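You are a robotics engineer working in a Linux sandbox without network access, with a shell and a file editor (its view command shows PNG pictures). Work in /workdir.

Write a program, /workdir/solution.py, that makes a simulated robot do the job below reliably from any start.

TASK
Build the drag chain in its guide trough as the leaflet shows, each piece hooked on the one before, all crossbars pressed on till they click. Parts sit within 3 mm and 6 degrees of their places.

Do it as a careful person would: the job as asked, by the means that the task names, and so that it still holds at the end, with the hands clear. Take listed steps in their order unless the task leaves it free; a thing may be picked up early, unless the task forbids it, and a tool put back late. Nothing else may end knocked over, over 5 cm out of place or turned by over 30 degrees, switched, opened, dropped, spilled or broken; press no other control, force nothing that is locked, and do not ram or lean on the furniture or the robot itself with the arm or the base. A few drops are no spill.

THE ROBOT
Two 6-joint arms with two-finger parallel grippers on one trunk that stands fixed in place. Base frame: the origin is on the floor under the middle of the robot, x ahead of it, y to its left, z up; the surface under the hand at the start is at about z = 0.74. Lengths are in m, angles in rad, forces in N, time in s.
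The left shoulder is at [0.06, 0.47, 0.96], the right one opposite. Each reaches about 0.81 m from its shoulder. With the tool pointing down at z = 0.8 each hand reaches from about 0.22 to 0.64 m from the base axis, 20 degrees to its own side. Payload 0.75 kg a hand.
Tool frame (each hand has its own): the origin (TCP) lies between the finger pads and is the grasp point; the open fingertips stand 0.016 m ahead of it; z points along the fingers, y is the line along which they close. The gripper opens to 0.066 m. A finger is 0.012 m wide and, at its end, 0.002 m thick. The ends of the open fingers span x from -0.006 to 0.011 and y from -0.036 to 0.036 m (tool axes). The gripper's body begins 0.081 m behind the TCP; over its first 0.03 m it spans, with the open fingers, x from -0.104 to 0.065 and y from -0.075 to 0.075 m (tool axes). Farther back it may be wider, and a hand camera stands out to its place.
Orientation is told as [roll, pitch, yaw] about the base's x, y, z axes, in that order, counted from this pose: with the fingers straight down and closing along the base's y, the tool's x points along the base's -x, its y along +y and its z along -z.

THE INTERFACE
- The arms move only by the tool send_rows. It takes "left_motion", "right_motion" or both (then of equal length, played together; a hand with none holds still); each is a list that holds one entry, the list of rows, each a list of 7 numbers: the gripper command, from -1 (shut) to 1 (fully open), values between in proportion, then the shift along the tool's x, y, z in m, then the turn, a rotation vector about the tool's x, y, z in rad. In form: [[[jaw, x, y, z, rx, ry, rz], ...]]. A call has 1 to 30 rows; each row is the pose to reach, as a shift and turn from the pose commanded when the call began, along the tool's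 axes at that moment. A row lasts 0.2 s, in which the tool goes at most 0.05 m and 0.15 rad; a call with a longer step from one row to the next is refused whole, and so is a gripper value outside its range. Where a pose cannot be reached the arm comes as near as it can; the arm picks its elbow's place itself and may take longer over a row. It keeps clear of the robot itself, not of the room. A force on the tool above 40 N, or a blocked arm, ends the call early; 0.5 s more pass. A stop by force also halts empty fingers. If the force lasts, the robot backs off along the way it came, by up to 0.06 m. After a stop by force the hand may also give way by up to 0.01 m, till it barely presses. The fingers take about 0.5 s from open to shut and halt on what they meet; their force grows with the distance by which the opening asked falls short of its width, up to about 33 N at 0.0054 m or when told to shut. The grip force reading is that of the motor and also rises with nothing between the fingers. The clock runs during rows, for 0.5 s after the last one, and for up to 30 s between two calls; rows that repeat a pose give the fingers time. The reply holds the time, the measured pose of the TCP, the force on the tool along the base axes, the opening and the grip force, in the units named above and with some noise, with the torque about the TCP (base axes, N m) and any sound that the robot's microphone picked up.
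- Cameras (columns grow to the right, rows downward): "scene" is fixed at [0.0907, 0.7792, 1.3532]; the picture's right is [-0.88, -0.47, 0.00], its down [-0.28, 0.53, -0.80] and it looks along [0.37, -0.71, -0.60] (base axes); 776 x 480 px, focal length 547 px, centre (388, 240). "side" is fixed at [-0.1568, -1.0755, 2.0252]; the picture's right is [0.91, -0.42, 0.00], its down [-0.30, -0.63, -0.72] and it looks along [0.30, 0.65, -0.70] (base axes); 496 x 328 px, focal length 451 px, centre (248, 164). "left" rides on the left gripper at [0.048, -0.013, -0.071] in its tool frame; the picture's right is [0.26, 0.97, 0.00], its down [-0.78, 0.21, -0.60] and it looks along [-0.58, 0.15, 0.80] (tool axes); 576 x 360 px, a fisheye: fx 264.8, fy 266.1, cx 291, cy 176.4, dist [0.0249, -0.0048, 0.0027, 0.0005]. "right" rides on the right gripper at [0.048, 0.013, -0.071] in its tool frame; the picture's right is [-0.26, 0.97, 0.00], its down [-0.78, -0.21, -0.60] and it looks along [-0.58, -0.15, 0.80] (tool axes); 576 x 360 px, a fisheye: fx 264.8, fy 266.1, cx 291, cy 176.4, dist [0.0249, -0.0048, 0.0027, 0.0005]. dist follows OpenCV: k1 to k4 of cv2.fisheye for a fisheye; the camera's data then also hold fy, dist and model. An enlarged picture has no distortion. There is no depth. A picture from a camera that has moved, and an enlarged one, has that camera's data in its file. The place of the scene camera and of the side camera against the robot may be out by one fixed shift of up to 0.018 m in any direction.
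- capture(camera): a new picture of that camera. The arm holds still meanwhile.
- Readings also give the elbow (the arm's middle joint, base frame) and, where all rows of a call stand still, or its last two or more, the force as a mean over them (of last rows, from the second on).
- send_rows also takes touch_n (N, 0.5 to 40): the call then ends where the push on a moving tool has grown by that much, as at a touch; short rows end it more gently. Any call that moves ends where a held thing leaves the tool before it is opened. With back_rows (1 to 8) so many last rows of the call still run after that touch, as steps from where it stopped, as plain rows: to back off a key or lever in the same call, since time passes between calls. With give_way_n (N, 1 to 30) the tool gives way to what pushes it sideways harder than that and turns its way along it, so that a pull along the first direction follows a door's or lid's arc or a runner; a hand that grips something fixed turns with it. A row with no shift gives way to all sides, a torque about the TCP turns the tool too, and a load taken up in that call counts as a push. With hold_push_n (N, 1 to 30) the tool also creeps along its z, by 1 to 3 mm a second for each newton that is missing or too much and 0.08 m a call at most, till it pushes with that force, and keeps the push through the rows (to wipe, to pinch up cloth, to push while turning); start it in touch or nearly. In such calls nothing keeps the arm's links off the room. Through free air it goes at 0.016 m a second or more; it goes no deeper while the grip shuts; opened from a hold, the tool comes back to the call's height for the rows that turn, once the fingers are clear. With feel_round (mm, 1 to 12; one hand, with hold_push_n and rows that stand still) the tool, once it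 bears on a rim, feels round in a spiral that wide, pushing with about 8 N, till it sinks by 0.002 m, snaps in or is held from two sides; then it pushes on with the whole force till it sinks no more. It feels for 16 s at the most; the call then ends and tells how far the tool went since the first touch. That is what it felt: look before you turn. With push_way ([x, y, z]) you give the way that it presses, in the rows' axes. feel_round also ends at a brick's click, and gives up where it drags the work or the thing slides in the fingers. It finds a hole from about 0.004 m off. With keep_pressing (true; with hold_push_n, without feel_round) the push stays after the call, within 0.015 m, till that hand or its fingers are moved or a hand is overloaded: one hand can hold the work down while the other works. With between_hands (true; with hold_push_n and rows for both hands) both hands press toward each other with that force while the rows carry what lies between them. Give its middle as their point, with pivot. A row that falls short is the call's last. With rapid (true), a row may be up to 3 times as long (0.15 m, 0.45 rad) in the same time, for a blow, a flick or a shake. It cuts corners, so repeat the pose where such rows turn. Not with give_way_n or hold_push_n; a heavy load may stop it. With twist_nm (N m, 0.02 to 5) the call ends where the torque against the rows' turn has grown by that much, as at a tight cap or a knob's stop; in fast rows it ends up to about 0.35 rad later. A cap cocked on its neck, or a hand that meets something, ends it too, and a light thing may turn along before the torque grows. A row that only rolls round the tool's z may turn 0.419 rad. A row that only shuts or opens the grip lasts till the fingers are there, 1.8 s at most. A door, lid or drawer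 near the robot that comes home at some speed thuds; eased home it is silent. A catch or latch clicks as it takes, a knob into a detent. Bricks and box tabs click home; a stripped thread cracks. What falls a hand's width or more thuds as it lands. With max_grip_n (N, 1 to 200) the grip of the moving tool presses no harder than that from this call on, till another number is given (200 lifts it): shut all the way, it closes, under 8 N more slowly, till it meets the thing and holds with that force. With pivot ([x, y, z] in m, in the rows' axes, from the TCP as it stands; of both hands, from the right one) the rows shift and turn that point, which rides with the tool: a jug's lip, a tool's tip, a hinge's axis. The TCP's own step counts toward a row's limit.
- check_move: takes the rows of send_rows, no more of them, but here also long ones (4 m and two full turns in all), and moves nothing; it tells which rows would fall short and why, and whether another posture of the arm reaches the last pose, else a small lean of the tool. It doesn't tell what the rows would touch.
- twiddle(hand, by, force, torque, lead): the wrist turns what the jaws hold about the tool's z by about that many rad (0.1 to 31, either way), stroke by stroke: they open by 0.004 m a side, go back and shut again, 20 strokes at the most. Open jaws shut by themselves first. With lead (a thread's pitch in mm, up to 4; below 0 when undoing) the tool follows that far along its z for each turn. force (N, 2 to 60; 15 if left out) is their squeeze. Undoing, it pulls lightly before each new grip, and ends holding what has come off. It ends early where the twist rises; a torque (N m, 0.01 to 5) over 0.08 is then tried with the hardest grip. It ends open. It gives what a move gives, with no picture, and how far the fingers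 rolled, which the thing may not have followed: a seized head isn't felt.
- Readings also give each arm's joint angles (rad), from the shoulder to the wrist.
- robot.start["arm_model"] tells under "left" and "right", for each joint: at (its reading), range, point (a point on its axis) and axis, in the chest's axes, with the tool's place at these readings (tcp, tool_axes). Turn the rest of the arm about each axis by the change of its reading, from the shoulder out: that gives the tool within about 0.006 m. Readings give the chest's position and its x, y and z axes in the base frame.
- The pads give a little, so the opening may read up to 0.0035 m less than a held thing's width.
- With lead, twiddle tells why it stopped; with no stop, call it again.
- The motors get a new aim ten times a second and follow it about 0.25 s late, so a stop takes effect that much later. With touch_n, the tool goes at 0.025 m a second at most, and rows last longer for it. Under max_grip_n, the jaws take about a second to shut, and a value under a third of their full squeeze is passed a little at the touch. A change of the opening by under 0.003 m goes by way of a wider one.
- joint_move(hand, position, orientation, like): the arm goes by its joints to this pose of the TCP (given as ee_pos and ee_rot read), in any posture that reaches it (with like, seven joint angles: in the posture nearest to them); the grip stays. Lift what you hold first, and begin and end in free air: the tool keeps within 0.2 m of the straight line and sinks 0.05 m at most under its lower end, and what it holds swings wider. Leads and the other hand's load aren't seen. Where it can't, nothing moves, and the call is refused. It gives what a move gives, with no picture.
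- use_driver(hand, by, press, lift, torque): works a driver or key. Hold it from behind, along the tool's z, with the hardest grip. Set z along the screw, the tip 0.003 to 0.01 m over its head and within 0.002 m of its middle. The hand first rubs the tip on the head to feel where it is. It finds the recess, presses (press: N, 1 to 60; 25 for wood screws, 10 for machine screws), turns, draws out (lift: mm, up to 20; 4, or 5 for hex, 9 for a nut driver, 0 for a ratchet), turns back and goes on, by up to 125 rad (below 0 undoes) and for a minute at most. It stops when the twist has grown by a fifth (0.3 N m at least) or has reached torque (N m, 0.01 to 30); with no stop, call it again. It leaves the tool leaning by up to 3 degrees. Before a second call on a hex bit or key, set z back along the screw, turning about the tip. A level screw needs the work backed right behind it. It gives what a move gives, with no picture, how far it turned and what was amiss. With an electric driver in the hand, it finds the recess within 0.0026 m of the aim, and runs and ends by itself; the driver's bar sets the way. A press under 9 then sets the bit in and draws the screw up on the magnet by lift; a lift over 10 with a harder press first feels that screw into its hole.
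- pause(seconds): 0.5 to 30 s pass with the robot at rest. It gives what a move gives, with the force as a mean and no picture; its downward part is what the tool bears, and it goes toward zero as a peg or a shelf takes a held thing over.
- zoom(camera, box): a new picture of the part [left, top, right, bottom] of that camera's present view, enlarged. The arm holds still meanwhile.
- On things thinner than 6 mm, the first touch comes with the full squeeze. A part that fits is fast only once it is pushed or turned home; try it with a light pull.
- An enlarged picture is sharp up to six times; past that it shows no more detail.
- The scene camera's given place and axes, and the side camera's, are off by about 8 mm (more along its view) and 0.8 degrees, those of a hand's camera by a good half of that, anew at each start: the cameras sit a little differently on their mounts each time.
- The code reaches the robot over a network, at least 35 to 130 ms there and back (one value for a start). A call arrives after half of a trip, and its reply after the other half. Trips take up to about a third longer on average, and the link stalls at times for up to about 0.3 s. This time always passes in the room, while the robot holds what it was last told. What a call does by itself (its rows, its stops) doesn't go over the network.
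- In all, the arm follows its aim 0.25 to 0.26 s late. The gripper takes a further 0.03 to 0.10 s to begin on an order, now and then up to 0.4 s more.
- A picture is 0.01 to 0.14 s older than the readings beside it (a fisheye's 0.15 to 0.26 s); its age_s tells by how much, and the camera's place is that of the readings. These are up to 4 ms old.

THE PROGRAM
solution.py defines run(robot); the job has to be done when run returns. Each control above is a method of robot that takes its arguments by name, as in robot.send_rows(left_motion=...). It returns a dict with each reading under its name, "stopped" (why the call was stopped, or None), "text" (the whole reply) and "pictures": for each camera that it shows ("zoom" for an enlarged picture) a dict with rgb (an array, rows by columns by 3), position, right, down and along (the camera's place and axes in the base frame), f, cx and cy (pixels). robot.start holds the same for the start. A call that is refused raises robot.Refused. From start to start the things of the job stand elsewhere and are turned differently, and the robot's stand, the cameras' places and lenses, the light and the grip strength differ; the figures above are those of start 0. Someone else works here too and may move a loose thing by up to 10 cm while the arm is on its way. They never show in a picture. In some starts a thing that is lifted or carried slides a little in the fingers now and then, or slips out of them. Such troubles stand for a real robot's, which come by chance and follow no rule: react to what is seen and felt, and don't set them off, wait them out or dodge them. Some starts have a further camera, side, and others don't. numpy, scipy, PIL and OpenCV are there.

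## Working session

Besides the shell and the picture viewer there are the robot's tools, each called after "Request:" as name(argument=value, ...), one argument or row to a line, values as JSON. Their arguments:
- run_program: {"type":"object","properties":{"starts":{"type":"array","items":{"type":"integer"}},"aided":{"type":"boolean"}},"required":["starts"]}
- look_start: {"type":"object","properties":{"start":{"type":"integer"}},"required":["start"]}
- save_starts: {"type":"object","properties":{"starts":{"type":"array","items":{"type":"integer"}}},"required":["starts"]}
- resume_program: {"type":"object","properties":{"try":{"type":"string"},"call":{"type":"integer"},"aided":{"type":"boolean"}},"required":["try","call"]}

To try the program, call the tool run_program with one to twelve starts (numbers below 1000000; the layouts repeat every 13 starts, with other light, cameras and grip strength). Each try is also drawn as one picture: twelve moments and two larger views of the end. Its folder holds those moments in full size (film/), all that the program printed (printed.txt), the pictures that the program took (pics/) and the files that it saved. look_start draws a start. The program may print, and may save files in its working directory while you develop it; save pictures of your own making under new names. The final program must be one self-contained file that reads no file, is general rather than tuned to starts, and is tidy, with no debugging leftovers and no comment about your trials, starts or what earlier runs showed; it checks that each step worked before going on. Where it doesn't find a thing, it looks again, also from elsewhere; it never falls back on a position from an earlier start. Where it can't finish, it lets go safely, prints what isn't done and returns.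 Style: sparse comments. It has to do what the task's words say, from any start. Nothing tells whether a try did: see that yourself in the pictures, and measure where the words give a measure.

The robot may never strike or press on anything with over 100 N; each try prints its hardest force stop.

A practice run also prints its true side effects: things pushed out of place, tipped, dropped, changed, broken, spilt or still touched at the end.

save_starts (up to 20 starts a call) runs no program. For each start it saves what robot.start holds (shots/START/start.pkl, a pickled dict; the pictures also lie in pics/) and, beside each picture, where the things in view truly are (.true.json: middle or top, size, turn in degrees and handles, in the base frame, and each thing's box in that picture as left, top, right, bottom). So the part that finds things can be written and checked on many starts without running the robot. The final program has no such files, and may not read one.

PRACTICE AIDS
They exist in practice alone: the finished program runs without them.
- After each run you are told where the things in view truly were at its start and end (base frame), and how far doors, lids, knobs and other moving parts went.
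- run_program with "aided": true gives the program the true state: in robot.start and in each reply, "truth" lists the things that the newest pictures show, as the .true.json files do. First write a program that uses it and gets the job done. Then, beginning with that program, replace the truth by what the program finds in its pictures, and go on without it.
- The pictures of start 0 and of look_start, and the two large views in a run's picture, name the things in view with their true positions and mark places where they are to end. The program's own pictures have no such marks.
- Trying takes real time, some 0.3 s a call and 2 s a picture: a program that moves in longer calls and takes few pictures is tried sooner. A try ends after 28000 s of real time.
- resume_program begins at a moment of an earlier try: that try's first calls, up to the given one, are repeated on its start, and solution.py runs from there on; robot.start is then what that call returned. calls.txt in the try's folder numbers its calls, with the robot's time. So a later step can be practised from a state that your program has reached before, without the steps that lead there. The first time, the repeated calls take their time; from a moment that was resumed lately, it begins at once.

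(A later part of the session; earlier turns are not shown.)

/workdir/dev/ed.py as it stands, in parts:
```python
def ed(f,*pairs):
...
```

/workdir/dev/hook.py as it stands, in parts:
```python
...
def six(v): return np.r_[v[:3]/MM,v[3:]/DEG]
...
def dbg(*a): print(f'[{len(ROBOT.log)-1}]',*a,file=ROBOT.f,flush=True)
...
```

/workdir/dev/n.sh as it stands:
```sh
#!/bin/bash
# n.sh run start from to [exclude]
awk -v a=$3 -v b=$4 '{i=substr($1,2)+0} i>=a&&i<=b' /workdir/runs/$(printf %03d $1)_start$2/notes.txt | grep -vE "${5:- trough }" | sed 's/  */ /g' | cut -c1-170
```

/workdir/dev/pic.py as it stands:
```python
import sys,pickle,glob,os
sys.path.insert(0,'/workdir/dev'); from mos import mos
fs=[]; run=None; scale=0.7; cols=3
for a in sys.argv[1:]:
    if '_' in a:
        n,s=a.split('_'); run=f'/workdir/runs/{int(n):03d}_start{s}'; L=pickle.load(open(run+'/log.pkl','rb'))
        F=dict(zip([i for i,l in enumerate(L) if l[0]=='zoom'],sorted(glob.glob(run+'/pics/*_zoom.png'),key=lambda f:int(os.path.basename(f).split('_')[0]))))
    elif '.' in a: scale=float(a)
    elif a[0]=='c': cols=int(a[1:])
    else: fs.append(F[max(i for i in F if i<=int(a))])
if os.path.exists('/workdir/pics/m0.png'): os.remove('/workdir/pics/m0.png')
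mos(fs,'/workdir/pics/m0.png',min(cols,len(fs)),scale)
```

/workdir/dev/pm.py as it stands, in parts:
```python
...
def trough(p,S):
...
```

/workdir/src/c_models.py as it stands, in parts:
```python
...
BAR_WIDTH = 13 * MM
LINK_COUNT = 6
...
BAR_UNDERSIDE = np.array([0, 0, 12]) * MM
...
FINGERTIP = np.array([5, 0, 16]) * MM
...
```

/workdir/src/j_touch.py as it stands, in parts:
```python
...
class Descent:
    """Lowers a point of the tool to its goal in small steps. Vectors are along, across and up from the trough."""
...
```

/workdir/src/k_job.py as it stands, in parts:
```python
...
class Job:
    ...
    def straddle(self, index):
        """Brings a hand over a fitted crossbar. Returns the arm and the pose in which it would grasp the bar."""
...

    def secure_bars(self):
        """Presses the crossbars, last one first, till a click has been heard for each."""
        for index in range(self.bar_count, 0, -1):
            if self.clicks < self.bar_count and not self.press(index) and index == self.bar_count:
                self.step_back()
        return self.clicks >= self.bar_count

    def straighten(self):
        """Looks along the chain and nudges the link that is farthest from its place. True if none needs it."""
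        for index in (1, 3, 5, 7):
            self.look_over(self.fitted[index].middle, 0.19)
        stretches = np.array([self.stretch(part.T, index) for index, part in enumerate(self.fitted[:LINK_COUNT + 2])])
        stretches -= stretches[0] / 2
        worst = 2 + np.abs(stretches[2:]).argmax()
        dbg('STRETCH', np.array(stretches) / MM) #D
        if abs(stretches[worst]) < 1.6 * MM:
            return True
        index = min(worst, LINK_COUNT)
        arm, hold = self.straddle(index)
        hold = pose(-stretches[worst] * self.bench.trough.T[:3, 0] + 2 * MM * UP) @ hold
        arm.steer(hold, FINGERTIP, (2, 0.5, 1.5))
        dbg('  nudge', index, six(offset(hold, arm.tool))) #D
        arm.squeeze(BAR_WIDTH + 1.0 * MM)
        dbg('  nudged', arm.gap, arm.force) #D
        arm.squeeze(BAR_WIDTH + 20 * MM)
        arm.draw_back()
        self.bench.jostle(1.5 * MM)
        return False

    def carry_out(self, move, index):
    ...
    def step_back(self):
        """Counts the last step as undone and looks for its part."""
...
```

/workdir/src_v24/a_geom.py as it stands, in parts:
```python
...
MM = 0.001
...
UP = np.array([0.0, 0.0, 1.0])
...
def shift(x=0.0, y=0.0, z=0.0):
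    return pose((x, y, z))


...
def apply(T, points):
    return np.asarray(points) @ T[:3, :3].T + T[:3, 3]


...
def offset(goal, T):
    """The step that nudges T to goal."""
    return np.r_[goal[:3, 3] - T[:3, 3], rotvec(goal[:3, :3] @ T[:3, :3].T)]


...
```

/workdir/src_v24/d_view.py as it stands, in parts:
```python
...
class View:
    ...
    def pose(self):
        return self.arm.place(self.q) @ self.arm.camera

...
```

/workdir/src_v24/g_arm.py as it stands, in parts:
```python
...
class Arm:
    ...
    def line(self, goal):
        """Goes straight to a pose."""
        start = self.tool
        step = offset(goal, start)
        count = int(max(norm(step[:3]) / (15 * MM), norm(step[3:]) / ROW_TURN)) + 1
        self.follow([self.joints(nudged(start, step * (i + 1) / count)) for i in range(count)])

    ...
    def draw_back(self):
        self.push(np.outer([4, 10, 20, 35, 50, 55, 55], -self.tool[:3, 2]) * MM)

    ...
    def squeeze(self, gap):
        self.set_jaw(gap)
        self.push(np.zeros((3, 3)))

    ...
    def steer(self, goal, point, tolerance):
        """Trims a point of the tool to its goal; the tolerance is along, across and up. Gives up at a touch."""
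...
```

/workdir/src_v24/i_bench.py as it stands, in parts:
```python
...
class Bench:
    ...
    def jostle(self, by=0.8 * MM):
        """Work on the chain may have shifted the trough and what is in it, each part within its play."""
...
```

```bash
cd /workdir; grep -nE 'INJECT|STEP BACK' runs/036_*/notes.txt | sed 's/runs.036_start//; s/.notes.txt//' | tr '\n' ';'; echo; a=$(grep -m1 INJECT runs/036_start3075/notes.txt | sed 's/[][]/ /g' | awk '{print $1}'); bash dev/n.sh 36 3075 $a 600 | cut -c1-120
```

```text
3006:304:[412] INJECT 2 1;3006:326:[429] INJECTED True;3006:346:[451] STEP BACK 10;3006:456:[583] INJECT 4 -1;3006:481:[604] INJECTED False;3006:690:[972] INJECT 6 1;3006:719:[997] INJECTED False;3006:740:[1020] STEP BACK 14;3075:286:[359] INJECT 2 -1;3075:311:[380] INJECTED True;3089:306:[422] INJECT 2 -1;3089:333:[445] INJECTED False;3089:401:[521] INJECT 4 1;3089:412:[531] INJECTED False;3089:646:[816] INJECT 6 -1;3089:671:[837] INJECTED False;3089:693:[858] STEP BACK 14;
[359] load 0.65 [0.3 -0.1 -0.3 0.1 0.6 -0.1] 0.0119
[359] line -1 [0.6 0.4 -11.9 -0.3 0.5 -0.4]
[359] INJECT 2 -1
[359] sink 0 [0.3 11.6 32.9] [0.0 0.0 0.0] 0
[360] sink 0 [-0.1 7.9 27.0] [-0.4 0.3 -0.5] 0
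[361] sink 0 [2.4 2.7 21.4] [-0.0 0.9 0.3] 0
[362] sink 0 [2.0 1.3 18.3] [0.8 0.7 -1.2] 0
[363] sink 0 [3.7 1.0 17.3] [-0.3 -0.7 0.2] 0
[364] sink 0 [3.4 0.8 13.5] [-0.7 -0.5 0.0] 0
[365] sink 0 [3.6 0.5 9.3] [0.0 -0.7 0.1] 0
[366] sink 0 [3.6 0.3 7.4] [-0.6 0.0 1.4] 0
[367] sink 0 [4.1 0.8 7.3] [-1.1 -0.5 4.1] 0
[367] sweep
[367] sink 0 [4.1 0.8 7.3] [-1.1 -0.5 4.1] 0
[368] sink 0 [4.5 0.9 7.0] [-1.4 -1.2 10.7] 0
[369] sink 0 [4.2 0.9 7.0] [0.7 1.1 11.4] 0
[370] sink 0 [2.7 0.6 6.7] [2.3 2.3 9.0] 0
[371] sink 0 [0.2 -0.8 5.4] [0.5 0.4 6.3] 0
[372] sink 0 [-0.1 -1.2 5.3] [5.1 4.9 6.2] 0
[373] sink 0 [-0.4 -1.3 5.5] [4.8 3.8 6.6] 0
[374] sink 0 [-0.8 -1.4 5.4] [6.3 4.3 5.6] 0
[375] sink 0 [-1.2 -2.0 5.2] [7.0 5.3 5.5] 0
[376] sink 0 [-1.5 -2.3 5.3] [7.9 5.6 5.3] 0
[377] right
[378] sink 0 [-5.0 -2.0 6.1] [-2.2 -6.7 12.4] 0
[379] sink 0 [-3.4 0.2 5.9] [-5.2 -9.0 18.2] 0
[380] relaxed [-3.5 0.1 6.4] [-0.9 -1.0 3.2]
[380] INJECTED True
[381] load 0.66 [0.2 0.0 -0.2 -0.3 0.4 -0.1] 0.0119
[381] firm bar [0.2 0.0 -0.2 -0.3 0.4 -0.1]
[383] release bar fitted [1.0 -0.0 -0.2] [-5.3 -3.8 -40.1]
[384] FITTED bar 2 [0.2 1.0 0.1 -1.8 -4.5 5.3] [99.5 0.8 15.1] 1
[384] FITTED bar 2 [0.2 1.0 0.1 -1.8 -4.5 5.3] [99.5 0.8 15.1] 1
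[384] MOVE bar 2 left 2.0 [479.1 108.8 781.6] [ 0 0 13] w13 f[-0.0 -0.0 -90.0] p0 y0 r0
[387] LOST bar [479.1 108.8 781.5]
[387] hover lost [0.0 0.0 -0.0 -0.0 0.0 0.0] [-0.9 1.0 -1.8 0.2 -0.1 -0.2]
[387] SEARCH ['bar'] 0.48 0.11
[389] SEARCH ['bar'] 0.48 0.11
[391] SEARCH ['bar'] 0.45 0.12
[393] SEARCH ['bar'] 0.57 0.08
[395] SEARCH ['bar'] 0.35 0.08
[397] SEARCH ['bar'] 0.57 0.26
[399] SEARCH ['bar'] 0.35 0.26
[401] SEARCH ['bar'] 0.57 -0.08
[405] SEARCH ['bar'] 0.35 -0.08
[407] SEARCH ['bar'] 0.45 -0.12
[409] SEARCH ['bar'] 0.57 0.44
[412] SEARCH ['bar'] 0.35 0.44
[414] SEARCH ['bar'] 0.57 -0.26
[417] SEARCH ['bar'] 0.35 -0.26
[419] SEARCH ['bar'] 0.57 -0.44
[421] SEARCH ['bar'] 0.35 -0.44
[426] found bar [463.4 106.8 760.5] 0.55
[426] RUMMAGE bar [479.0 108.8 785.0]
[426] MOVE bar 2 left 17.4 [463.4 106.8 760.5] [0.0 -21.0 16.0] w13 f[0.0 0.0 90.0] p0 y0 r0
[429] LOST bar [463.4 106.7 760.5]
[429] hover lost [-0.0 -0.0 -0.0 0.0 -0.0 0.0] [-0.7 -1.3 5.2 -0.5 -0.6 0.5]
[429] SEARCH ['bar'] 0.46 0.11
[431] SEARCH ['bar'] 0.46 0.11
[433] SEARCH ['bar'] 0.45 0.12
[435] SEARCH ['bar'] 0.57 0.08
[437] SEARCH ['bar'] 0.35 0.08
[439] SEARCH ['bar'] 0.57 0.26
[441] SEARCH ['bar'] 0.35 0.26
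[443] SEARCH ['bar'] 0.57 -0.08
[448] SEARCH ['bar'] 0.35 -0.08
[450] SEARCH ['bar'] 0.45 -0.12
[452] SEARCH ['bar'] 0.57 0.44
[455] SEARCH ['bar'] 0.35 0.44
[457] SEARCH ['bar'] 0.57 -0.26
[460] SEARCH ['bar'] 0.35 -0.26
[462] SEARCH ['bar'] 0.57 -0.44
[464] SEARCH ['bar'] 0.35 -0.44
[469] RUMMAGE bar [463.4 106.8 785.0]
[469] refit bar lost 0.69 [462.1 108.8 802.3] [-6.4 2.8 61.4 168.9 7.8 43.5]
[473] LOST bar [461.6 108.8 802.6]
[475] RUMMAGE bar [478.0 75.7 785.0]
[475] refit bar lost 0.7 [463.6 106.1 792.9] [-0.2 -1.5 -25.9 -162.5 4.1 22.0]
[481] refit bar loose 0.62 [463.7 110.1 784.8] [-0.8 2.2 0.4 -2.1 0.3 3.9]
[481] FITTED bar 2 [-2.3 -19.0 4.3 -28.9 2.4 0.9] [97.3 -19.4 19.3] 1
[481] MOVE bar 2 left 15.8 [463.7 110.0 784.5] [ 0 0 13] w13 f[-0.0 -0.0 -90.0] p-20 y-15 r-15
[483] hover loose [-0.8 -2.0 -1.6 -3.9 1.7 1.1] [1.3 3.1 -4.6 -3.6 1.7 1.2]
[485] hover loose [-0.8 -2.1 -2.1 -4.2 1.5 1.3] [-1.3 2.1 -2.0 -0.1 0.2 0.4]
[490] at 0.2 [0.0 -0.2 0.1 -0.1 0.1 -0.0]
[491] gap 0.0131 [1.5 -0.8 4.4]
[493] load 0.62 [1.0 -1.4 3.5 12.3 0.9 9.3] 0.0123
[493] DOUBT link [478.0 7.1 773.3] 1
[493] put down [361.9 35.6 749.9]
[496] load 0.58 [0.4 -0.1 -0.7 0.3 0.9 0.4] 0.0123
[504] release bar loose [0.8 0.3 -0.2] [4.6 -5.1 -42.7]
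[505] PARKED loose [-0.5 -1.9 1.3 0.6 -0.6 -0.2]
[505] MOVE bar 2 left 0.0 [361.3 33.6 761.6] [ 0 0 13] w13 f[0.0 0.0 90.0] p0 y0 r0
[508] DOUBT bar [477.4 158.3 782.9] 1
[508] hover loose [-0.2 -0.3 -0.2 -0.2 0.4 -0.2] [-1.4 1.0 -5.6 0.2 1.3 -0.1]
[510] hover loose [-0.2 -0.4 -0.2 -0.5 0.2 -0.3] [-0.5 2.0 -5.8 0.1 0.2 -0.2]
[515] at 1.3 [-1.2 -0.4 -0.1 0.1 0.2 -0.3]
[516] gap 0.0121 [0.2 0.0 2.6]
[518] load 0.57 [0.8 -0.4 0.4 0.7 -0.2 0.0] 0.0121
[521] load 0.57 [0.6 -0.0 -0.7 0.9 0.9 -0.3] 0.0121
[521] DOUBT link [477.7 108.2 773.3] 1
[521] DOUBT link [478.1 57.8 773.3] 1
[521] DOUBT link [478.1 7.3 773.3] 2
[523] slid? 0.53 0.55 [1.0 -0.4 -1.1 0.4 2.1 -0.4]
[523] load 0.53 [0.2 -0.1 -0.2 0.3 0.5 -0.1] 0.0121
[523] DOUBT link [477.7 108.2 773.3] 2
[523] DOUBT link [478.1 57.8 773.3] 2
[523] DOUBT link [478.1 7.3 773.3] 3
[523] line -1 [0.7 4.0 -16.4 0.7 0.7 -0.1]
[523] put down [350.0 20.8 749.9]
[525] load 0.58 [-0.2 0.0 0.3 0.5 -0.3 0.2] 0.0121
[529] release bar loose [-0.7 0.2 -0.1] [5.9 -3.0 -36.2]
[530] PARKED loose [1.1 1.5 -0.1 -1.5 -7.5 -0.2]
[532] DOUBT link [477.5 108.4 773.3] 3
[532] DOUBT link [477.4 158.8 773.3] 1
[532] DOUBT link [477.9 57.9 773.3] 3
[534] DOUBT link [477.5 108.4 773.3] 4
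[534] DOUBT link [477.9 57.9 773.3] 4
[536] DOUBT link [477.5 108.4 773.3] 5
[536] DOUBT link [477.4 158.8 773.3] 1
[538] DOUBT link [477.5 108.4 773.3] 6
[538] DOUBT link [477.9 57.9 773.3] 1
[540] FITTED anchor 0 [-0.7 -0.1 0.2 -0.1 0.3 -0.2] [-0.7 -0.1 0.2] 1
[540] FITTED link 1 [-0.3 -0.7 0.3 -0.3 -0.1 -0.1] [49.1 -0.9 0.3] 1
[540] FITTED link 3 [0.4 0.4 0.3 -0.3 0.1 0.2] [149.9 0.1 0.3] 1
[540] FITTED link 4 [0.5 0.1 0.3 -0.3 -0.0 0.2] [200.5 0.4 0.3] 1
[540] FITTED link 5 [0.5 0.3 0.5 -0.1 -0.1 0.1] [250.9 0.8 0.5] 1
[540] FITTED link 6 [0.3 -0.0 0.6 -0.2 -0.2 -0.0] [301.2 0.9 0.6] 1
[540] FITTED end 7 [0.4 0.2 0.3 0.1 -0.0 0.3] [351.6 1.1 0.3] 1
[540] FITTED bar 1 [0.4 -0.1 1.4 -0.1 -0.3 0.1] [49.4 -0.9 16.4] 1
[540] END cpu 80 MB 370
```

```bash
cd /workdir; bash dev/n.sh 36 3089 521 640 'SEARCH| trough ' | cut -c1-120 | head -90
```

```text
[521] load 0.58 [-0.2 -0.1 0.3 0.1 -0.1 0.0] 0.0124
[521] line 1 [0.4 1.0 -9.1 0.6 -0.1 0.2]
[521] INJECT 4 1
[521] sink 0 [1.1 -13.4 30.1] [0.0 0.0 0.0] 0
[522] sink 0 [-0.2 -11.9 22.5] [2.3 -2.7 0.4] 0
[523] sink 0 [-2.6 -6.9 18.8] [1.9 -3.6 0.3] 0
[524] sink 0 [-4.9 -5.3 14.5] [4.4 -5.9 0.5] 0
[525] sink 0 [-6.0 -1.8 14.7] [4.7 -7.8 5.0] 0
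[526] sink 1 [-7.2 0.9 14.5] [2.0 -4.7 8.4] 0
[527] sink 2 [-7.3 -0.4 14.4] [0.8 -3.5 7.1] 0
[528] sink 3 [-6.7 -1.1 14.4] [-0.7 -2.7 7.3] 0
[529] sink 4 [-6.2 -1.2 14.3] [-1.3 -2.3 7.1] 0
[530] sink 5 [-5.3 -1.1 14.1] [-1.4 -2.1 8.3] 0
[531] INJECTED False
[532] load 0.61 [-0.0 -0.1 0.1 0.2 -0.1 -0.1] 0.0124
[532] firm bar [-0.0 -0.1 0.1 0.2 -0.1 -0.1]
[534] release bar fitted [-0.2 0.2 0.1] [1.6 -1.4 -42.8]
[535] DOUBT bar [483.7 -91.5 781.5] 1
[537] FITTED bar 4 [0.4 0.2 3.0 -0.7 0.5 -0.1] [199.9 1.7 18.0] 3
[537] PRESS 4 3
[540] refit bar fitted 0.66 [484.4 -42.3 784.9] [-0.7 -0.2 0.6 0.0 -0.4 0.1]
[541] sink 0 [-0.6 1.5 19.5] [0.0 0.0 0.0] 0
[542] sink 0 [0.3 0.6 16.9] [-0.0 0.9 -0.8] 0
[543] sink 0 [-0.2 1.2 15.4] [0.3 -0.2 0.5] 0
[544] sink 0 [0.3 -0.4 11.5] [0.8 -1.9 -0.0] 0
[545] sink 0 [-0.1 -0.3 9.5] [0.9 -1.2 0.4] 0
[546] sink 0 [-0.2 0.2 7.2] [0.7 -1.6 2.2] 0
[547] sink 0 [-0.4 0.7 6.7] [1.0 -1.5 6.4] 0
[548] sink 0 [-0.7 0.8 6.4] [3.7 -3.9 8.6] 0
[549] sink 0 [-0.8 1.1 6.1] [2.3 -4.1 16.3] 0
[550] sink 0 [-1.1 1.3 6.0] [5.1 -6.1 17.5] 0
[551] sink 0 [-1.2 1.2 5.9] [5.0 -5.1 18.1] 0
[552] sink 0 [-1.4 1.3 5.9] [4.6 -6.4 20.0] 0
[553] sink 0 [-1.7 1.6 5.9] [5.5 -6.0 23.2] 0
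[554] sink 0 [-1.9 1.8 5.8] [4.4 -6.1 25.0] 0
[555] relaxed [-2.0 1.4 6.9] [1.4 -4.2 4.2]
[556] PRESS 3 3
[561] sink 0 [-0.7 0.1 20.3] [0.0 0.0 0.0] 0
[562] sink 0 [-0.8 0.3 18.9] [1.5 0.2 0.8] 0
[563] sink 0 [-1.0 0.6 15.2] [-0.5 0.2 0.2] 0
[564] sink 0 [-0.6 0.1 11.4] [-0.2 -0.5 0.5] 0
[565] sink 0 [0.2 -0.8 8.0] [-0.2 0.2 -0.5] 0
[566] sink 0 [0.4 -0.8 5.0] [1.0 -0.1 -0.0] 0
[567] sink 0 [0.2 -0.7 4.2] [4.2 -5.2 4.7] 0
[568] sink 0 [-0.1 -0.5 4.0] [6.4 -6.2 8.4] 0
[569] sink 0 [-0.4 -0.0 4.3] [6.5 -7.3 11.0] 0
[570] sink 0 [-1.2 0.8 4.2] [7.9 -8.7 14.5] 0
[571] sink 0 [-3.0 2.1 4.0] [5.6 -6.3 15.2] 0
[572] sink 0 [-3.1 2.1 3.9] [3.2 -5.8 17.3] 0
[573] sink 0 [-3.0 2.1 4.0] [2.7 -4.9 17.0] 0
[574] sink 0 [-3.0 2.1 4.0] [0.9 -2.2 17.5] 0
[575] sink 0 [-3.0 2.1 4.0] [-1.0 -1.2 19.0] 0
[576] sink 0 [-2.9 2.1 4.0] [-0.2 -2.0 20.1] 0
[577] sink 0 [-3.0 2.2 4.0] [-2.4 -0.3 22.7] 0
[578] sink 0 [-2.8 2.2 4.2] [-4.9 1.4 24.1] 0
[579] relaxed [-2.7 2.0 4.8] [1.5 -1.5 2.1]
[580] PRESS 2 3
[587] sink 0 [0.8 1.9 17.2] [0.0 0.0 0.0] 0
[588] sink 0 [-0.4 1.5 14.3] [1.0 1.4 0.3] 0
[589] sink 0 [0.2 1.0 13.2] [0.5 0.2 -0.2] 0
[590] sink 0 [-0.5 0.3 9.8] [-0.0 0.0 0.2] 0
[591] sink 0 [-0.4 0.3 6.3] [0.8 0.8 -0.3] 0
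[592] sink 0 [-0.2 0.6 4.7] [-0.4 -0.8 2.5] 0
[593] sink 0 [0.2 1.0 4.7] [-1.6 -0.9 4.0] 0
[594] sink 0 [0.8 1.3 4.5] [-2.4 -3.0 9.7] 0
[595] sink 0 [1.0 1.3 4.3] [-2.3 -2.7 13.2] 0
[596] sink 0 [1.2 1.5 4.3] [-3.3 -3.4 14.8] 0
[597] sink 0 [1.4 1.5 4.3] [-3.6 -3.0 16.2] 0
[598] sink 0 [1.4 1.5 4.3] [-3.7 -2.9 16.1] 0
[599] sink 0 [1.5 1.5 4.3] [-0.8 -1.6 16.8] 0
[600] sink 0 [1.6 1.5 4.4] [-1.5 -1.9 19.0] 0
[601] sink 0 [1.6 1.6 4.3] [-2.6 -2.8 21.3] 0
[602] sink 0 [1.7 1.7 4.4] [-1.7 -3.1 23.1] 0
[603] sink 0 [1.7 1.6 4.4] [-0.8 -2.0 24.2] 0
[604] relaxed [2.1 1.5 4.9] [2.1 -0.7 4.0]
[605] PRESS 1 3
[610] sink 0 [1.5 0.7 19.7] [0.0 0.0 0.0] 0
[611] sink 0 [2.1 1.1 18.9] [2.7 2.3 0.4] 0
[612] sink 0 [1.2 0.6 16.3] [2.8 3.1 -0.0] 0
[613] sink 0 [-0.1 -0.6 12.6] [1.8 1.7 0.5] 0
[614] sink 0 [0.5 -0.3 11.2] [1.2 0.4 1.4] 0
[615] sink 0 [0.5 -0.5 8.5] [0.6 0.5 0.5] 0
[616] sink 0 [0.7 -0.1 5.4] [0.6 0.7 -0.2] 0
[617] sink 0 [0.1 -0.6 2.6] [-0.3 0.2 2.3] 0
[618] sink 0 [0.4 -0.1 2.6] [-0.4 -1.6 5.1] 0
[619] sink 0 [1.2 1.1 2.3] [0.1 -1.5 7.3] 0
[620] sink 0 [1.5 1.3 2.1] [-0.9 -4.4 13.8] 0
[621] sink 0 [1.6 1.4 2.0] [-1.9 -3.2 14.9] 0
[622] sink 0 [1.6 1.5 2.1] [-2.4 -3.9 17.2] 0
[623] sink 0 [1.7 1.5 2.2] [-1.7 -2.4 17.6] 0
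```

```bash
cd /workdir; python3 - <<'E'
exec(open('/workdir/dev/ed.py').read())
ed('k_job.py','''        for index in range(self.bar_count, 0, -1):
            if self.clicks < self.bar_count and not self.press(index) and index == self.bar_count:
                self.step_back()
''','''        if self.clicks < self.bar_count and not self.press(self.bar_count):
            self.step_back()
        for index in range(self.bar_count, 0, -1):
            if self.clicks < self.bar_count:
                self.nudge(index)
                self.press(index)
''','''        index = min(worst, LINK_COUNT)
        arm, hold = self.straddle(index)
        hold = pose(-stretches[worst] * self.bench.trough.T[:3, 0] + 2 * MM * UP) @ hold
        arm.steer(hold, FINGERTIP, (2, 0.5, 1.5))
        dbg('  nudge', index, six(offset(hold, arm.tool))) #D
        arm.squeeze(BAR_WIDTH + 1.0 * MM)
        dbg('  nudged', arm.gap, arm.force) #D
        arm.squeeze(BAR_WIDTH + 20 * MM)
        arm.draw_back()
        self.bench.jostle(1.5 * MM)
        return False
''','''        self.nudge(min(worst, LINK_COUNT), -stretches[worst])
        return False
''','''    def secure_bars(self):
''','''    def nudge(self, index, along=0.0):
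        """Closes the fingers loosely round a crossbar, which brings it over its seat, or this far beyond."""
        arm, hold = self.straddle(index)
        hold = pose(along * self.bench.trough.T[:3, 0] + 2 * MM * UP) @ hold
        arm.steer(hold, FINGERTIP, (2, 0.5, 1.5))
        dbg('  nudge', index, six(offset(hold, arm.tool))) #D
        arm.squeeze(BAR_WIDTH + MM)
        dbg('  nudged', arm.gap, arm.force) #D
        arm.squeeze(BAR_WIDTH + 20 * MM)
        arm.draw_back()
        self.bench.jostle(1.5 * MM)

    def secure_bars(self):
''')
E
cat > dev/x_early.py <<'E'
_ib=Descent.insert_bar; _done=set()
def insert_bar(self, leaning, upright, way, slack):
    k=ROBOT.job.bar_count+1
    if k not in _done:
        _done.add(k); along=(4,-4,-5,5,3,-3)[k-1]; dbg('INJECT',k,along)
        g=pose(self.axes[0]*along*MM+UP*11*MM)@upright
        self.arm.line(shift(z=12*MM)@g); self.arm.steer(g,apply(self.arm.grip,BAR_UNDERSIDE),(1,.6,1.5))
        return True
    return _ib(self,leaning,upright,way,slack)
Descent.insert_bar=insert_bar
_press=Job.press
def press(self,index):
    if index<self.bar_count: raise Ruined
    return _press(self,index)
Job.press=press
_search=Job.search; _ns=[0]
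def search(self,kind):
    _ns[0]+=len(_done)>0
    if _ns[0]>3: raise Ruined
    return _search(self,kind)
Job.search=search
E
python3 dev/build.py x_early hook
```

```text
(no output)
```

Request:
run_program(
  starts=[3096,3062],
)

```text
start 3096: the program ran to its end; ended at 1483 s after 911 calls; force stops 0; side effects: none; picture: runs/037_start3096/film.png
truly, at the start (base frame, m): blue anchor bracket middle [0.632, 0.199, 0.765], turned 84.0 degrees; orange end bracket middle [0.601, -0.042, 0.767], turned -149.0 degrees; loose chain link middle [0.371, 0.479, 0.767], turned 113.0 degrees; loose chain link middle [0.477, 0.45, 0.767], turned -178.0 degrees; loose chain link middle [0.681, 0.377, 0.757], turned 144.0 degrees; loose chain link middle [0.649, -0.205, 0.762], turned -35.0 degrees; loose chain link middle [0.474, -0.2, 0.767], turned -156.0 degrees; loose chain link middle [0.578, -0.327, 0.763], turned 78.0 degrees; white crossbar middle [0.367, -0.11, 0.76], turned 146.0 degrees; white crossbar middle [0.307, 0.073, 0.75], turned 176.0 degrees; white crossbar middle [0.336, 0.302, 0.76], turned 40.0 degrees; white crossbar middle [0.365, 0.173, 0.76], turned -162.0 degrees; white crossbar middle [0.42, -0.076, 0.76], turned 163.0 degrees; white crossbar middle [0.351, -0.172, 0.76], turned 80.0 degrees; guide trough middle [0.482, 0.085, 0.76], turned -90.0 degrees; chain kit board middle [0.47, 0.085, 0.745], turned -90.0 degrees
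truly, at the end (base frame, m): blue anchor bracket middle [0.485, 0.259, 0.776], turned -88.0 degrees; orange end bracket middle [0.49, -0.092, 0.78], turned -88.0 degrees; loose chain link middle [0.48, 0.157, 0.778], turned -87.0 degrees; loose chain link middle [0.478, 0.207, 0.777], turned -86.0 degrees; loose chain link middle [0.486, 0.008, 0.781], turned -88.0 degrees; loose chain link middle [0.488, -0.042, 0.781], turned -88.0 degrees; loose chain link middle [0.484, 0.057, 0.777], turned -88.0 degrees; loose chain link middle [0.483, 0.107, 0.777], turned -88.0 degrees; white crossbar middle [0.367, -0.11, 0.76], turned 146.0 degrees; white crossbar middle [0.354, 0.029, 0.76], turned 0.0 degrees; white crossbar middle [0.45, 0.413, 0.76], turned 60.0 degrees; white crossbar middle [0.493, 0.207, 0.78], turned 97.0 degrees; white crossbar middle [0.42, -0.076, 0.76], turned 163.0 degrees; white crossbar middle [0.351, -0.172, 0.76], turned 80.0 degrees; short black tube middle [0.589, -0.53, 0.802], turned -90.0 degrees; green wiping cloth middle [0.458, 0.668, 0.759], its own corners [[0.433, 0.737, 0.741], [0.37, 0.657, 0.759], [0.408, 0.63, 0.759], [0.521, 0.75, 0.741]], 28% lying open
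The chain has come apart.
Not done: link 6 is not in its place; the end bracket is not in its place; crossbar 1 is not in its place; crossbar 2 is not in its place; crossbar 3 is not in its place; crossbar 4 is not in its place; crossbar 5 is not in its place; crossbar 6 is not in its place

start 3062: the program ran to its end; ended at 2246 s after 1307 calls; force stops 0; side effects: none; picture: runs/037_start3062/film.png
truly, at the start (base frame, m): blue anchor bracket middle [0.591, 0.231, 0.767], turned -113.0 degrees; orange end bracket middle [0.595, -0.016, 0.767], turned -133.0 degrees; loose chain link middle [0.377, 0.432, 0.766], turned 119.0 degrees; loose chain link middle [0.464, 0.393, 0.767], turned -90.0 degrees; loose chain link middle [0.546, 0.43, 0.766], turned 75.0 degrees; loose chain link middle [0.334, -0.255, 0.767], turned 44.0 degrees; loose chain link middle [0.451, -0.363, 0.765], turned -103.0 degrees; loose chain link middle [0.599, -0.369, 0.764], turned -6.0 degrees; white crossbar middle [0.346, -0.034, 0.76], turned -100.0 degrees; white crossbar middle [0.32, 0.103, 0.755], turned -80.0 degrees; white crossbar middle [0.367, 0.233, 0.76], turned -15.0 degrees; white crossbar middle [0.419, -0.153, 0.76], turned -18.0 degrees; white crossbar middle [0.599, -0.161, 0.76], turned -136.0 degrees; white crossbar middle [0.321, 0.215, 0.76], turned -3.0 degrees; chain kit board middle [0.47, 0.035, 0.745], turned -90.0 degrees; guide trough middle [0.482, 0.035, 0.76], turned -90.0 degrees
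truly, at the end (base frame, m): blue anchor bracket middle [0.485, 0.204, 0.773], turned -90.0 degrees; orange end bracket middle [0.486, -0.147, 0.773], turned -90.0 degrees; loose chain link middle [0.485, 0.152, 0.773], turned -90.0 degrees; loose chain link middle [0.485, 0.052, 0.773], turned -90.0 degrees; loose chain link middle [0.485, 0.102, 0.773], turned -90.0 degrees; loose chain link middle [0.486, 0.002, 0.773], turned -90.0 degrees; loose chain link middle [0.486, -0.048, 0.773], turned -90.0 degrees; loose chain link middle [0.486, -0.098, 0.773], turned -90.0 degrees; white crossbar middle [0.536, 0.305, 0.76], turned -60.0 degrees; white crossbar middle [0.484, 0.105, 0.79], turned 90.0 degrees; white crossbar middle [0.485, 0.152, 0.782], turned -90.0 degrees; white crossbar middle [0.534, 0.365, 0.76], turned 120.0 degrees; white crossbar middle [0.6, -0.162, 0.76], turned -136.0 degrees; white crossbar middle [0.355, 0.066, 0.76], turned 60.0 degrees; green wiping cloth middle [0.458, 0.618, 0.759], its own corners [[0.432, 0.687, 0.741], [0.37, 0.607, 0.759], [0.408, 0.58, 0.759], [0.52, 0.701, 0.741]], 28% lying open; short black tube middle [0.589, -0.58, 0.802], turned -90.0 degrees
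Not done: crossbar 2 is not in its place; crossbar 3 is not in its place; crossbar 4 is not in its place; crossbar 5 is not in its place; crossbar 6 is not in its place
```

```bash
cd /workdir; for s in 3096 3062; do a=$(grep -m1 INJECT runs/037_start$s/notes.txt | sed 's/[][]/ /g' | awk '{print $1}'); echo == $s; bash dev/n.sh 37 $s $a 1400 'SEARCH| trough |sink|hover|load|release| at |slid' | cut -c1-110 | head -62; tail -1 runs/037_start$s/notes.txt; done
```

```text
== 3096
[447] line -1 [1.5 1.6 -12.3 -0.2 -0.8 0.1]
[447] INJECT 1 4
[451] firm bar [0.1 -0.0 -0.2 0.2 0.1 -0.0]
[454] DOUBT bar [482.1 207.9 781.5] 1
[456] DOUBT bar [482.1 207.9 781.5] 2
[496] RUMMAGE bar [482.1 207.9 785.0]
[498] RUMMAGE bar [481.5 206.2 785.0]
[500] RUMMAGE bar [481.7 286.2 785.0]
[502] RUMMAGE bar [481.4 126.2 785.0]
[502] refit bar lost 0.59 [471.2 214.7 777.0] [-18.4 4.1 12.8 9.4 132.5 24.7]
[504] LOST bar [470.4 215.4 775.0]
[506] RUMMAGE bar [481.3 46.2 785.0]
[509] RUMMAGE bar [481.2 -33.8 785.0]
[511] RUMMAGE bar [481.0 -113.8 785.0]
[511] MOVE bar 1 left 0.1 [306.0 74.4 751.1] [ 0 0 13] w13 f[0.0 0.0 90.0] p0 y0 r0
[521] gap 0.0121 [0.3 -0.1 0.5]
[527] line -1 [1.4 0.6 -9.1 -0.1 -0.8 0.4]
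[541] line -1 [-1.3 1.3 -14.7 -0.4 -0.2 -0.0]
[555] line -1 [-0.9 -0.5 -15.3 0.2 -0.1 -0.4]
[566] put down [353.8 26.5 750.0]
[573] PARKED loose [0.2 3.4 -0.2 0.4 -4.3 0.2]
[613] RUMMAGE bar [470.4 215.5 785.0]
[613] refit bar lost 0.69 [480.7 200.2 791.9] [17.4 -22.8 9.6 64.2 25.0 37.0]
[619] MOVE bar 1 left 9.0 [480.7 200.1 791.0] [1.0 0.0 15.0] w56 f[0.0 0.0 0.0] p-45 y0 r0
[628] gap 0.0552 [-1.9 1.3 1.4]
[630] put down [353.9 131.5 750.0]
[640] PARKED loose [1.9 -0.4 0.7 0.2 -0.8 -0.7]
[640] MOVE bar 1 left 0.0 [355.6 131.0 761.2] [ 0 0 13] w13 f[-0.0 -0.0 -90.0] p0 y0 r0
[642] DOUBT link [482.2 57.6 773.5] 1
[649] gap 0.0123 [-0.1 -0.2 2.6]
[653] DOUBT link [481.3 157.3 773.6] 1
[653] DOUBT link [482.0 107.4 773.5] 1
[655] DOUBT link [481.3 157.3 773.6] 2
[655] line -1 [0.4 0.0 -12.8 0.2 -0.2 -0.1]
[665] sweep
[673] right
[677] relaxed [0.2 1.4 12.8] [-0.2 -1.4 3.8]
[680] DOUBT link [481.5 157.4 773.6] 3
[680] DOUBT link [482.0 107.5 773.5] 2
[682] DOUBT link [481.5 157.4 773.6] 4
[682] line -1 [0.5 1.9 -15.2 0.1 0.6 0.5]
[690] sweep
[700] right
[709] relaxed [-3.5 5.0 -1.6] [2.6 3.4 3.5]
[710] firm bar [-4.8 0.2 -0.8 -0.3 -12.9 -0.0]
[713] DOUBT link [482.0 157.7 773.6] 5
[713] put down [545.9 386.2 750.0]
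[722] PARKED loose [0.9 -0.5 1.2 -0.2 0.4 0.1]
[722] MOVE bar 1 left 0.2 [335.0 303.8 761.2] [ 0 0 13] w13 f[0.0 0.0 90.0] p0 y0 r0
[724] DOUBT link [482.2 207.9 773.4] 1
[732] gap 0.0121 [-0.2 -0.1 1.1]
[736] DOUBT link [482.0 157.7 773.6] 6
[736] DOUBT link [482.1 107.6 773.5] 3
[738] DOUBT link [482.0 157.7 773.6] 7
[738] line -1 [-1.0 0.1 -13.5 -0.2 0.0 -0.3]
[745] sweep
[754] right
[763] relaxed [2.7 1.5 -4.0] [0.7 0.1 0.4]
[766] DOUBT link [482.1 157.4 773.6] 8
[766] put down [449.7 416.3 750.0]
[775] PARKED loose [-1.2 -1.3 1.5 0.9 -1.3 -0.2]
[777] DOUBT link [482.4 208.1 773.4] 2
[911] END cpu 189 MB 406
== 3062
[319] line -1 [1.5 -0.6 -10.5 -0.0 -0.3 -0.2]
[319] INJECT 1 4
[324] firm bar [0.0 -0.0 -0.1 -0.0 0.1 0.0]
[327] FITTED bar 1 [-0.8 0.6 -1.6 0.1 -2.0 -0.3] [49.6 -0.1 13.4] 0
[327] PRESS 1 0
[331] DOUBT bar [479.5 159.0 779.9] 1
[346] relaxed [1.6 3.9 6.6] [-1.0 -0.5 0.2]
[350] DOUBT bar [479.7 158.5 779.9] 2
[354] nudge 1 [0.3 0.3 -0.7 0.3 0.2 0.3]
[355] nudged 0.0151 [-0.5 0.3 2.7]
[357] PRESS 1 0
[360] DOUBT bar [480.1 157.8 779.9] 3
[374] relaxed [0.4 1.4 5.5] [-2.1 -3.3 3.5]
[377] DOUBT bar [480.3 157.4 779.9] 4
[379] MOVE bar 2 left 0.0 [316.6 215.4 761.2] [ 0 0 13] w13 f[0.0 0.0 90.0] p0 y0 r0
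[389] gap 0.0119 [0.8 -0.5 3.6]
[392] STOPPED stopped in row 12 (left hand): the held thing left the tool; the commanded pose is now the measu
[392] HEARD thud
[395] DOUBT bar [480.9 158.3 780.2] 1
[395] found bar [356.6 190.5 760.5] 0.67
[397] DOUBT bar [480.9 158.2 780.2] 2
[399] DOUBT bar [480.9 158.2 780.2] 3
[401] DOUBT bar [480.8 158.2 780.2] 4
[403] DOUBT bar [480.8 158.2 780.2] 5
[403] STEP BACK 9
[443] RUMMAGE bar [480.8 158.2 785.0]
[443] refit bar lost 0.61 [483.8 157.4 797.1] [-5.8 -0.7 33.1 1.9 123.9 0.2]
[447] refit bar loose 0.69 [475.6 151.5 811.3] [-0.4 -8.1 -0.9 15.2 5.0 0.4]
[449] LOST bar [475.5 151.4 811.6]
[451] RUMMAGE bar [480.4 156.4 785.0]
[451] refit bar lost 0.61 [468.1 147.6 775.5] [-9.7 -1.6 -37.2 88.5 14.9 -145.9]
[453] LOST bar [467.0 148.5 776.9]
[455] RUMMAGE bar [480.0 236.4 785.0]
[455] refit bar lost 0.6 [481.8 160.0 791.3] [23.4 11.2 -3.2 159.1 4.9 78.4]
[457] refit bar loose 0.7 [481.0 153.2 788.3] [-1.5 -11.9 -1.5 -29.1 3.3 -3.6]
[461] refit bar loose 0.67 [481.0 152.9 785.8] [0.8 -0.1 -2.2 0.9 -4.9 2.4]
[461] FITTED bar 1 [9.6 1.0 7.7 2.6 -34.6 -0.1] [61.9 1.3 22.7] 0
[461] MOVE bar 1 left 3.4 [481.3 152.9 787.3] [ 0 0 13] w13 f[-0.0 -0.0 -90.0] p0 y0 r0
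[470] gap 0.0122 [-2.9 1.9 1.6]
[477] line -1 [-0.7 0.9 -14.5 -0.3 0.6 0.0]
[485] sweep
[490] right
[492] relaxed [-0.5 -0.1 2.3] [-0.8 -1.5 0.5]
[495] FITTED bar 1 [-0.5 0.1 2.0 0.1 -0.0 0.1] [49.6 -0.3 17.0] 1
[495] MOVE bar 2 left 0.2 [315.8 102.6 756.3] [ 0 0 13] w13 f[0.0 0.0 90.0] p-10 y0 r0
[505] gap 0.0118 [-1.3 2.5 0.7]
[512] line -1 [0.3 -0.6 -8.1 -0.3 -0.0 -0.4]
[512] INJECT 2 -4
[519] firm bar [0.1 -0.0 -0.3 0.2 0.1 0.2]
[522] DOUBT bar [480.0 108.0 781.5] 1
[524] FITTED bar 2 [-2.1 0.1 4.6 -0.9 1.9 -0.2] [97.5 1.1 19.6] 1
[524] PRESS 2 1
[549] relaxed [7.4 -0.3 -0.1] [-2.7 -3.8 -0.5]
[550] STEP BACK 10
[585] found bar [516.3 -457.3 750.5] 0.5
[585] MOVE bar 2 left 1.7 [342.9 -33.7 761.9] [ 0 0 13] w13 f[0.0 0.0 90.0] p20 y0 r0
[595] gap 0.012 [-1.6 2.9 1.4]
[601] line 1 [-0.6 1.3 -16.3 0.6 0.2 -0.1]
[616] line 1 [-1.5 0.6 -16.7 -0.1 -0.1 -0.2]
[630] line 1 [-1.4 1.9 -18.5 0.2 0.0 -0.1]
[641] put down [351.6 20.1 750.5]
[653] PARKED loose [1.3 0.4 1.3 0.3 0.1 0.2]
[1307] END cpu 141 MB 408
```

```bash
cd /workdir; python3 dev/pic.py 37_3096 454 456 496 37_3062 327 350 377 522 524 552 0.6
```

```text
(no output)
```

View /workdir/pics/m0.png

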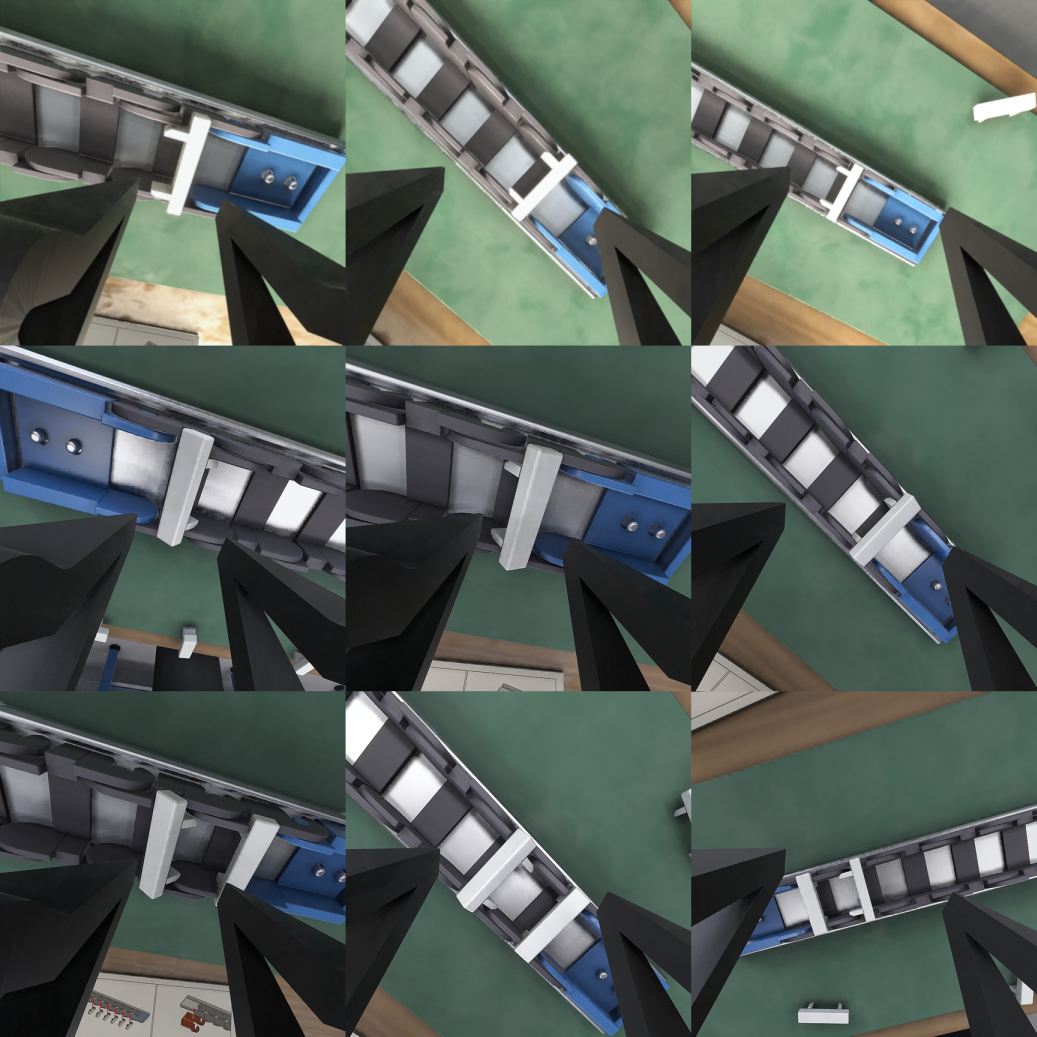

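```bash
cd /workdir; for d in runs/01[4-9]_* runs/02[0-9]_* runs/03[5-7]_*; do [ -f $d/notes.txt ] && awk -v d=${d#runs/} '/MOVE/{k=$3} /left the tool/{print k, p} /gap|load|sink|line|put down/{p=$2}' $d/notes.txt; done | sort | uniq -c; ls -d runs/01[4-9]_*/notes.txt runs/02[0-9]_*/notes.txt runs/03[5-7]_*/notes.txt | wc -l; cat dev/drops.py | head -30
```

```text
      2 anchor gap
      1 anchor load
      2 anchor put
      1 bar gap
      7 bar load
      1 bar put
      2 end gap
      1 end load
      6 link gap
     12 link load
      1 link put
95
import glob,re,pickle,sys,numpy as np
for d in sorted(glob.glob(f'/workdir/runs/{sys.argv[1]}_start*')):
    try: N=[re.sub(' +',' ',l.strip()) for l in open(d+'/notes.txt')]
    except: continue
    L=None
    for i,l in enumerate(N):
        if 'STOPPED' in l and 'held' in l:
            L=L or pickle.load(open(d+'/log.pkl','rb'))
            c=int(l.split()[0].strip('[]')); mv=[x for x in N[:i] if 'MOVE' in x][-1]; g=int([x for x in N[:i] if '] gap' in x][-1].split()[0].strip('[]'))
            w=mv.split(); f=[x for x in N[i:] if 'found '+w[2] in x]
            print(d[-12:],w[2],re.findall(r'\[.*?\]',mv)[1],'+%d calls %.1fs'%(c-g,L[c][2]['time_s']-L[g][2]['time_s']),np.round(L[c][2][w[4]+'_ee_pos'],3),'->',f[0] if f else None,c)
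```

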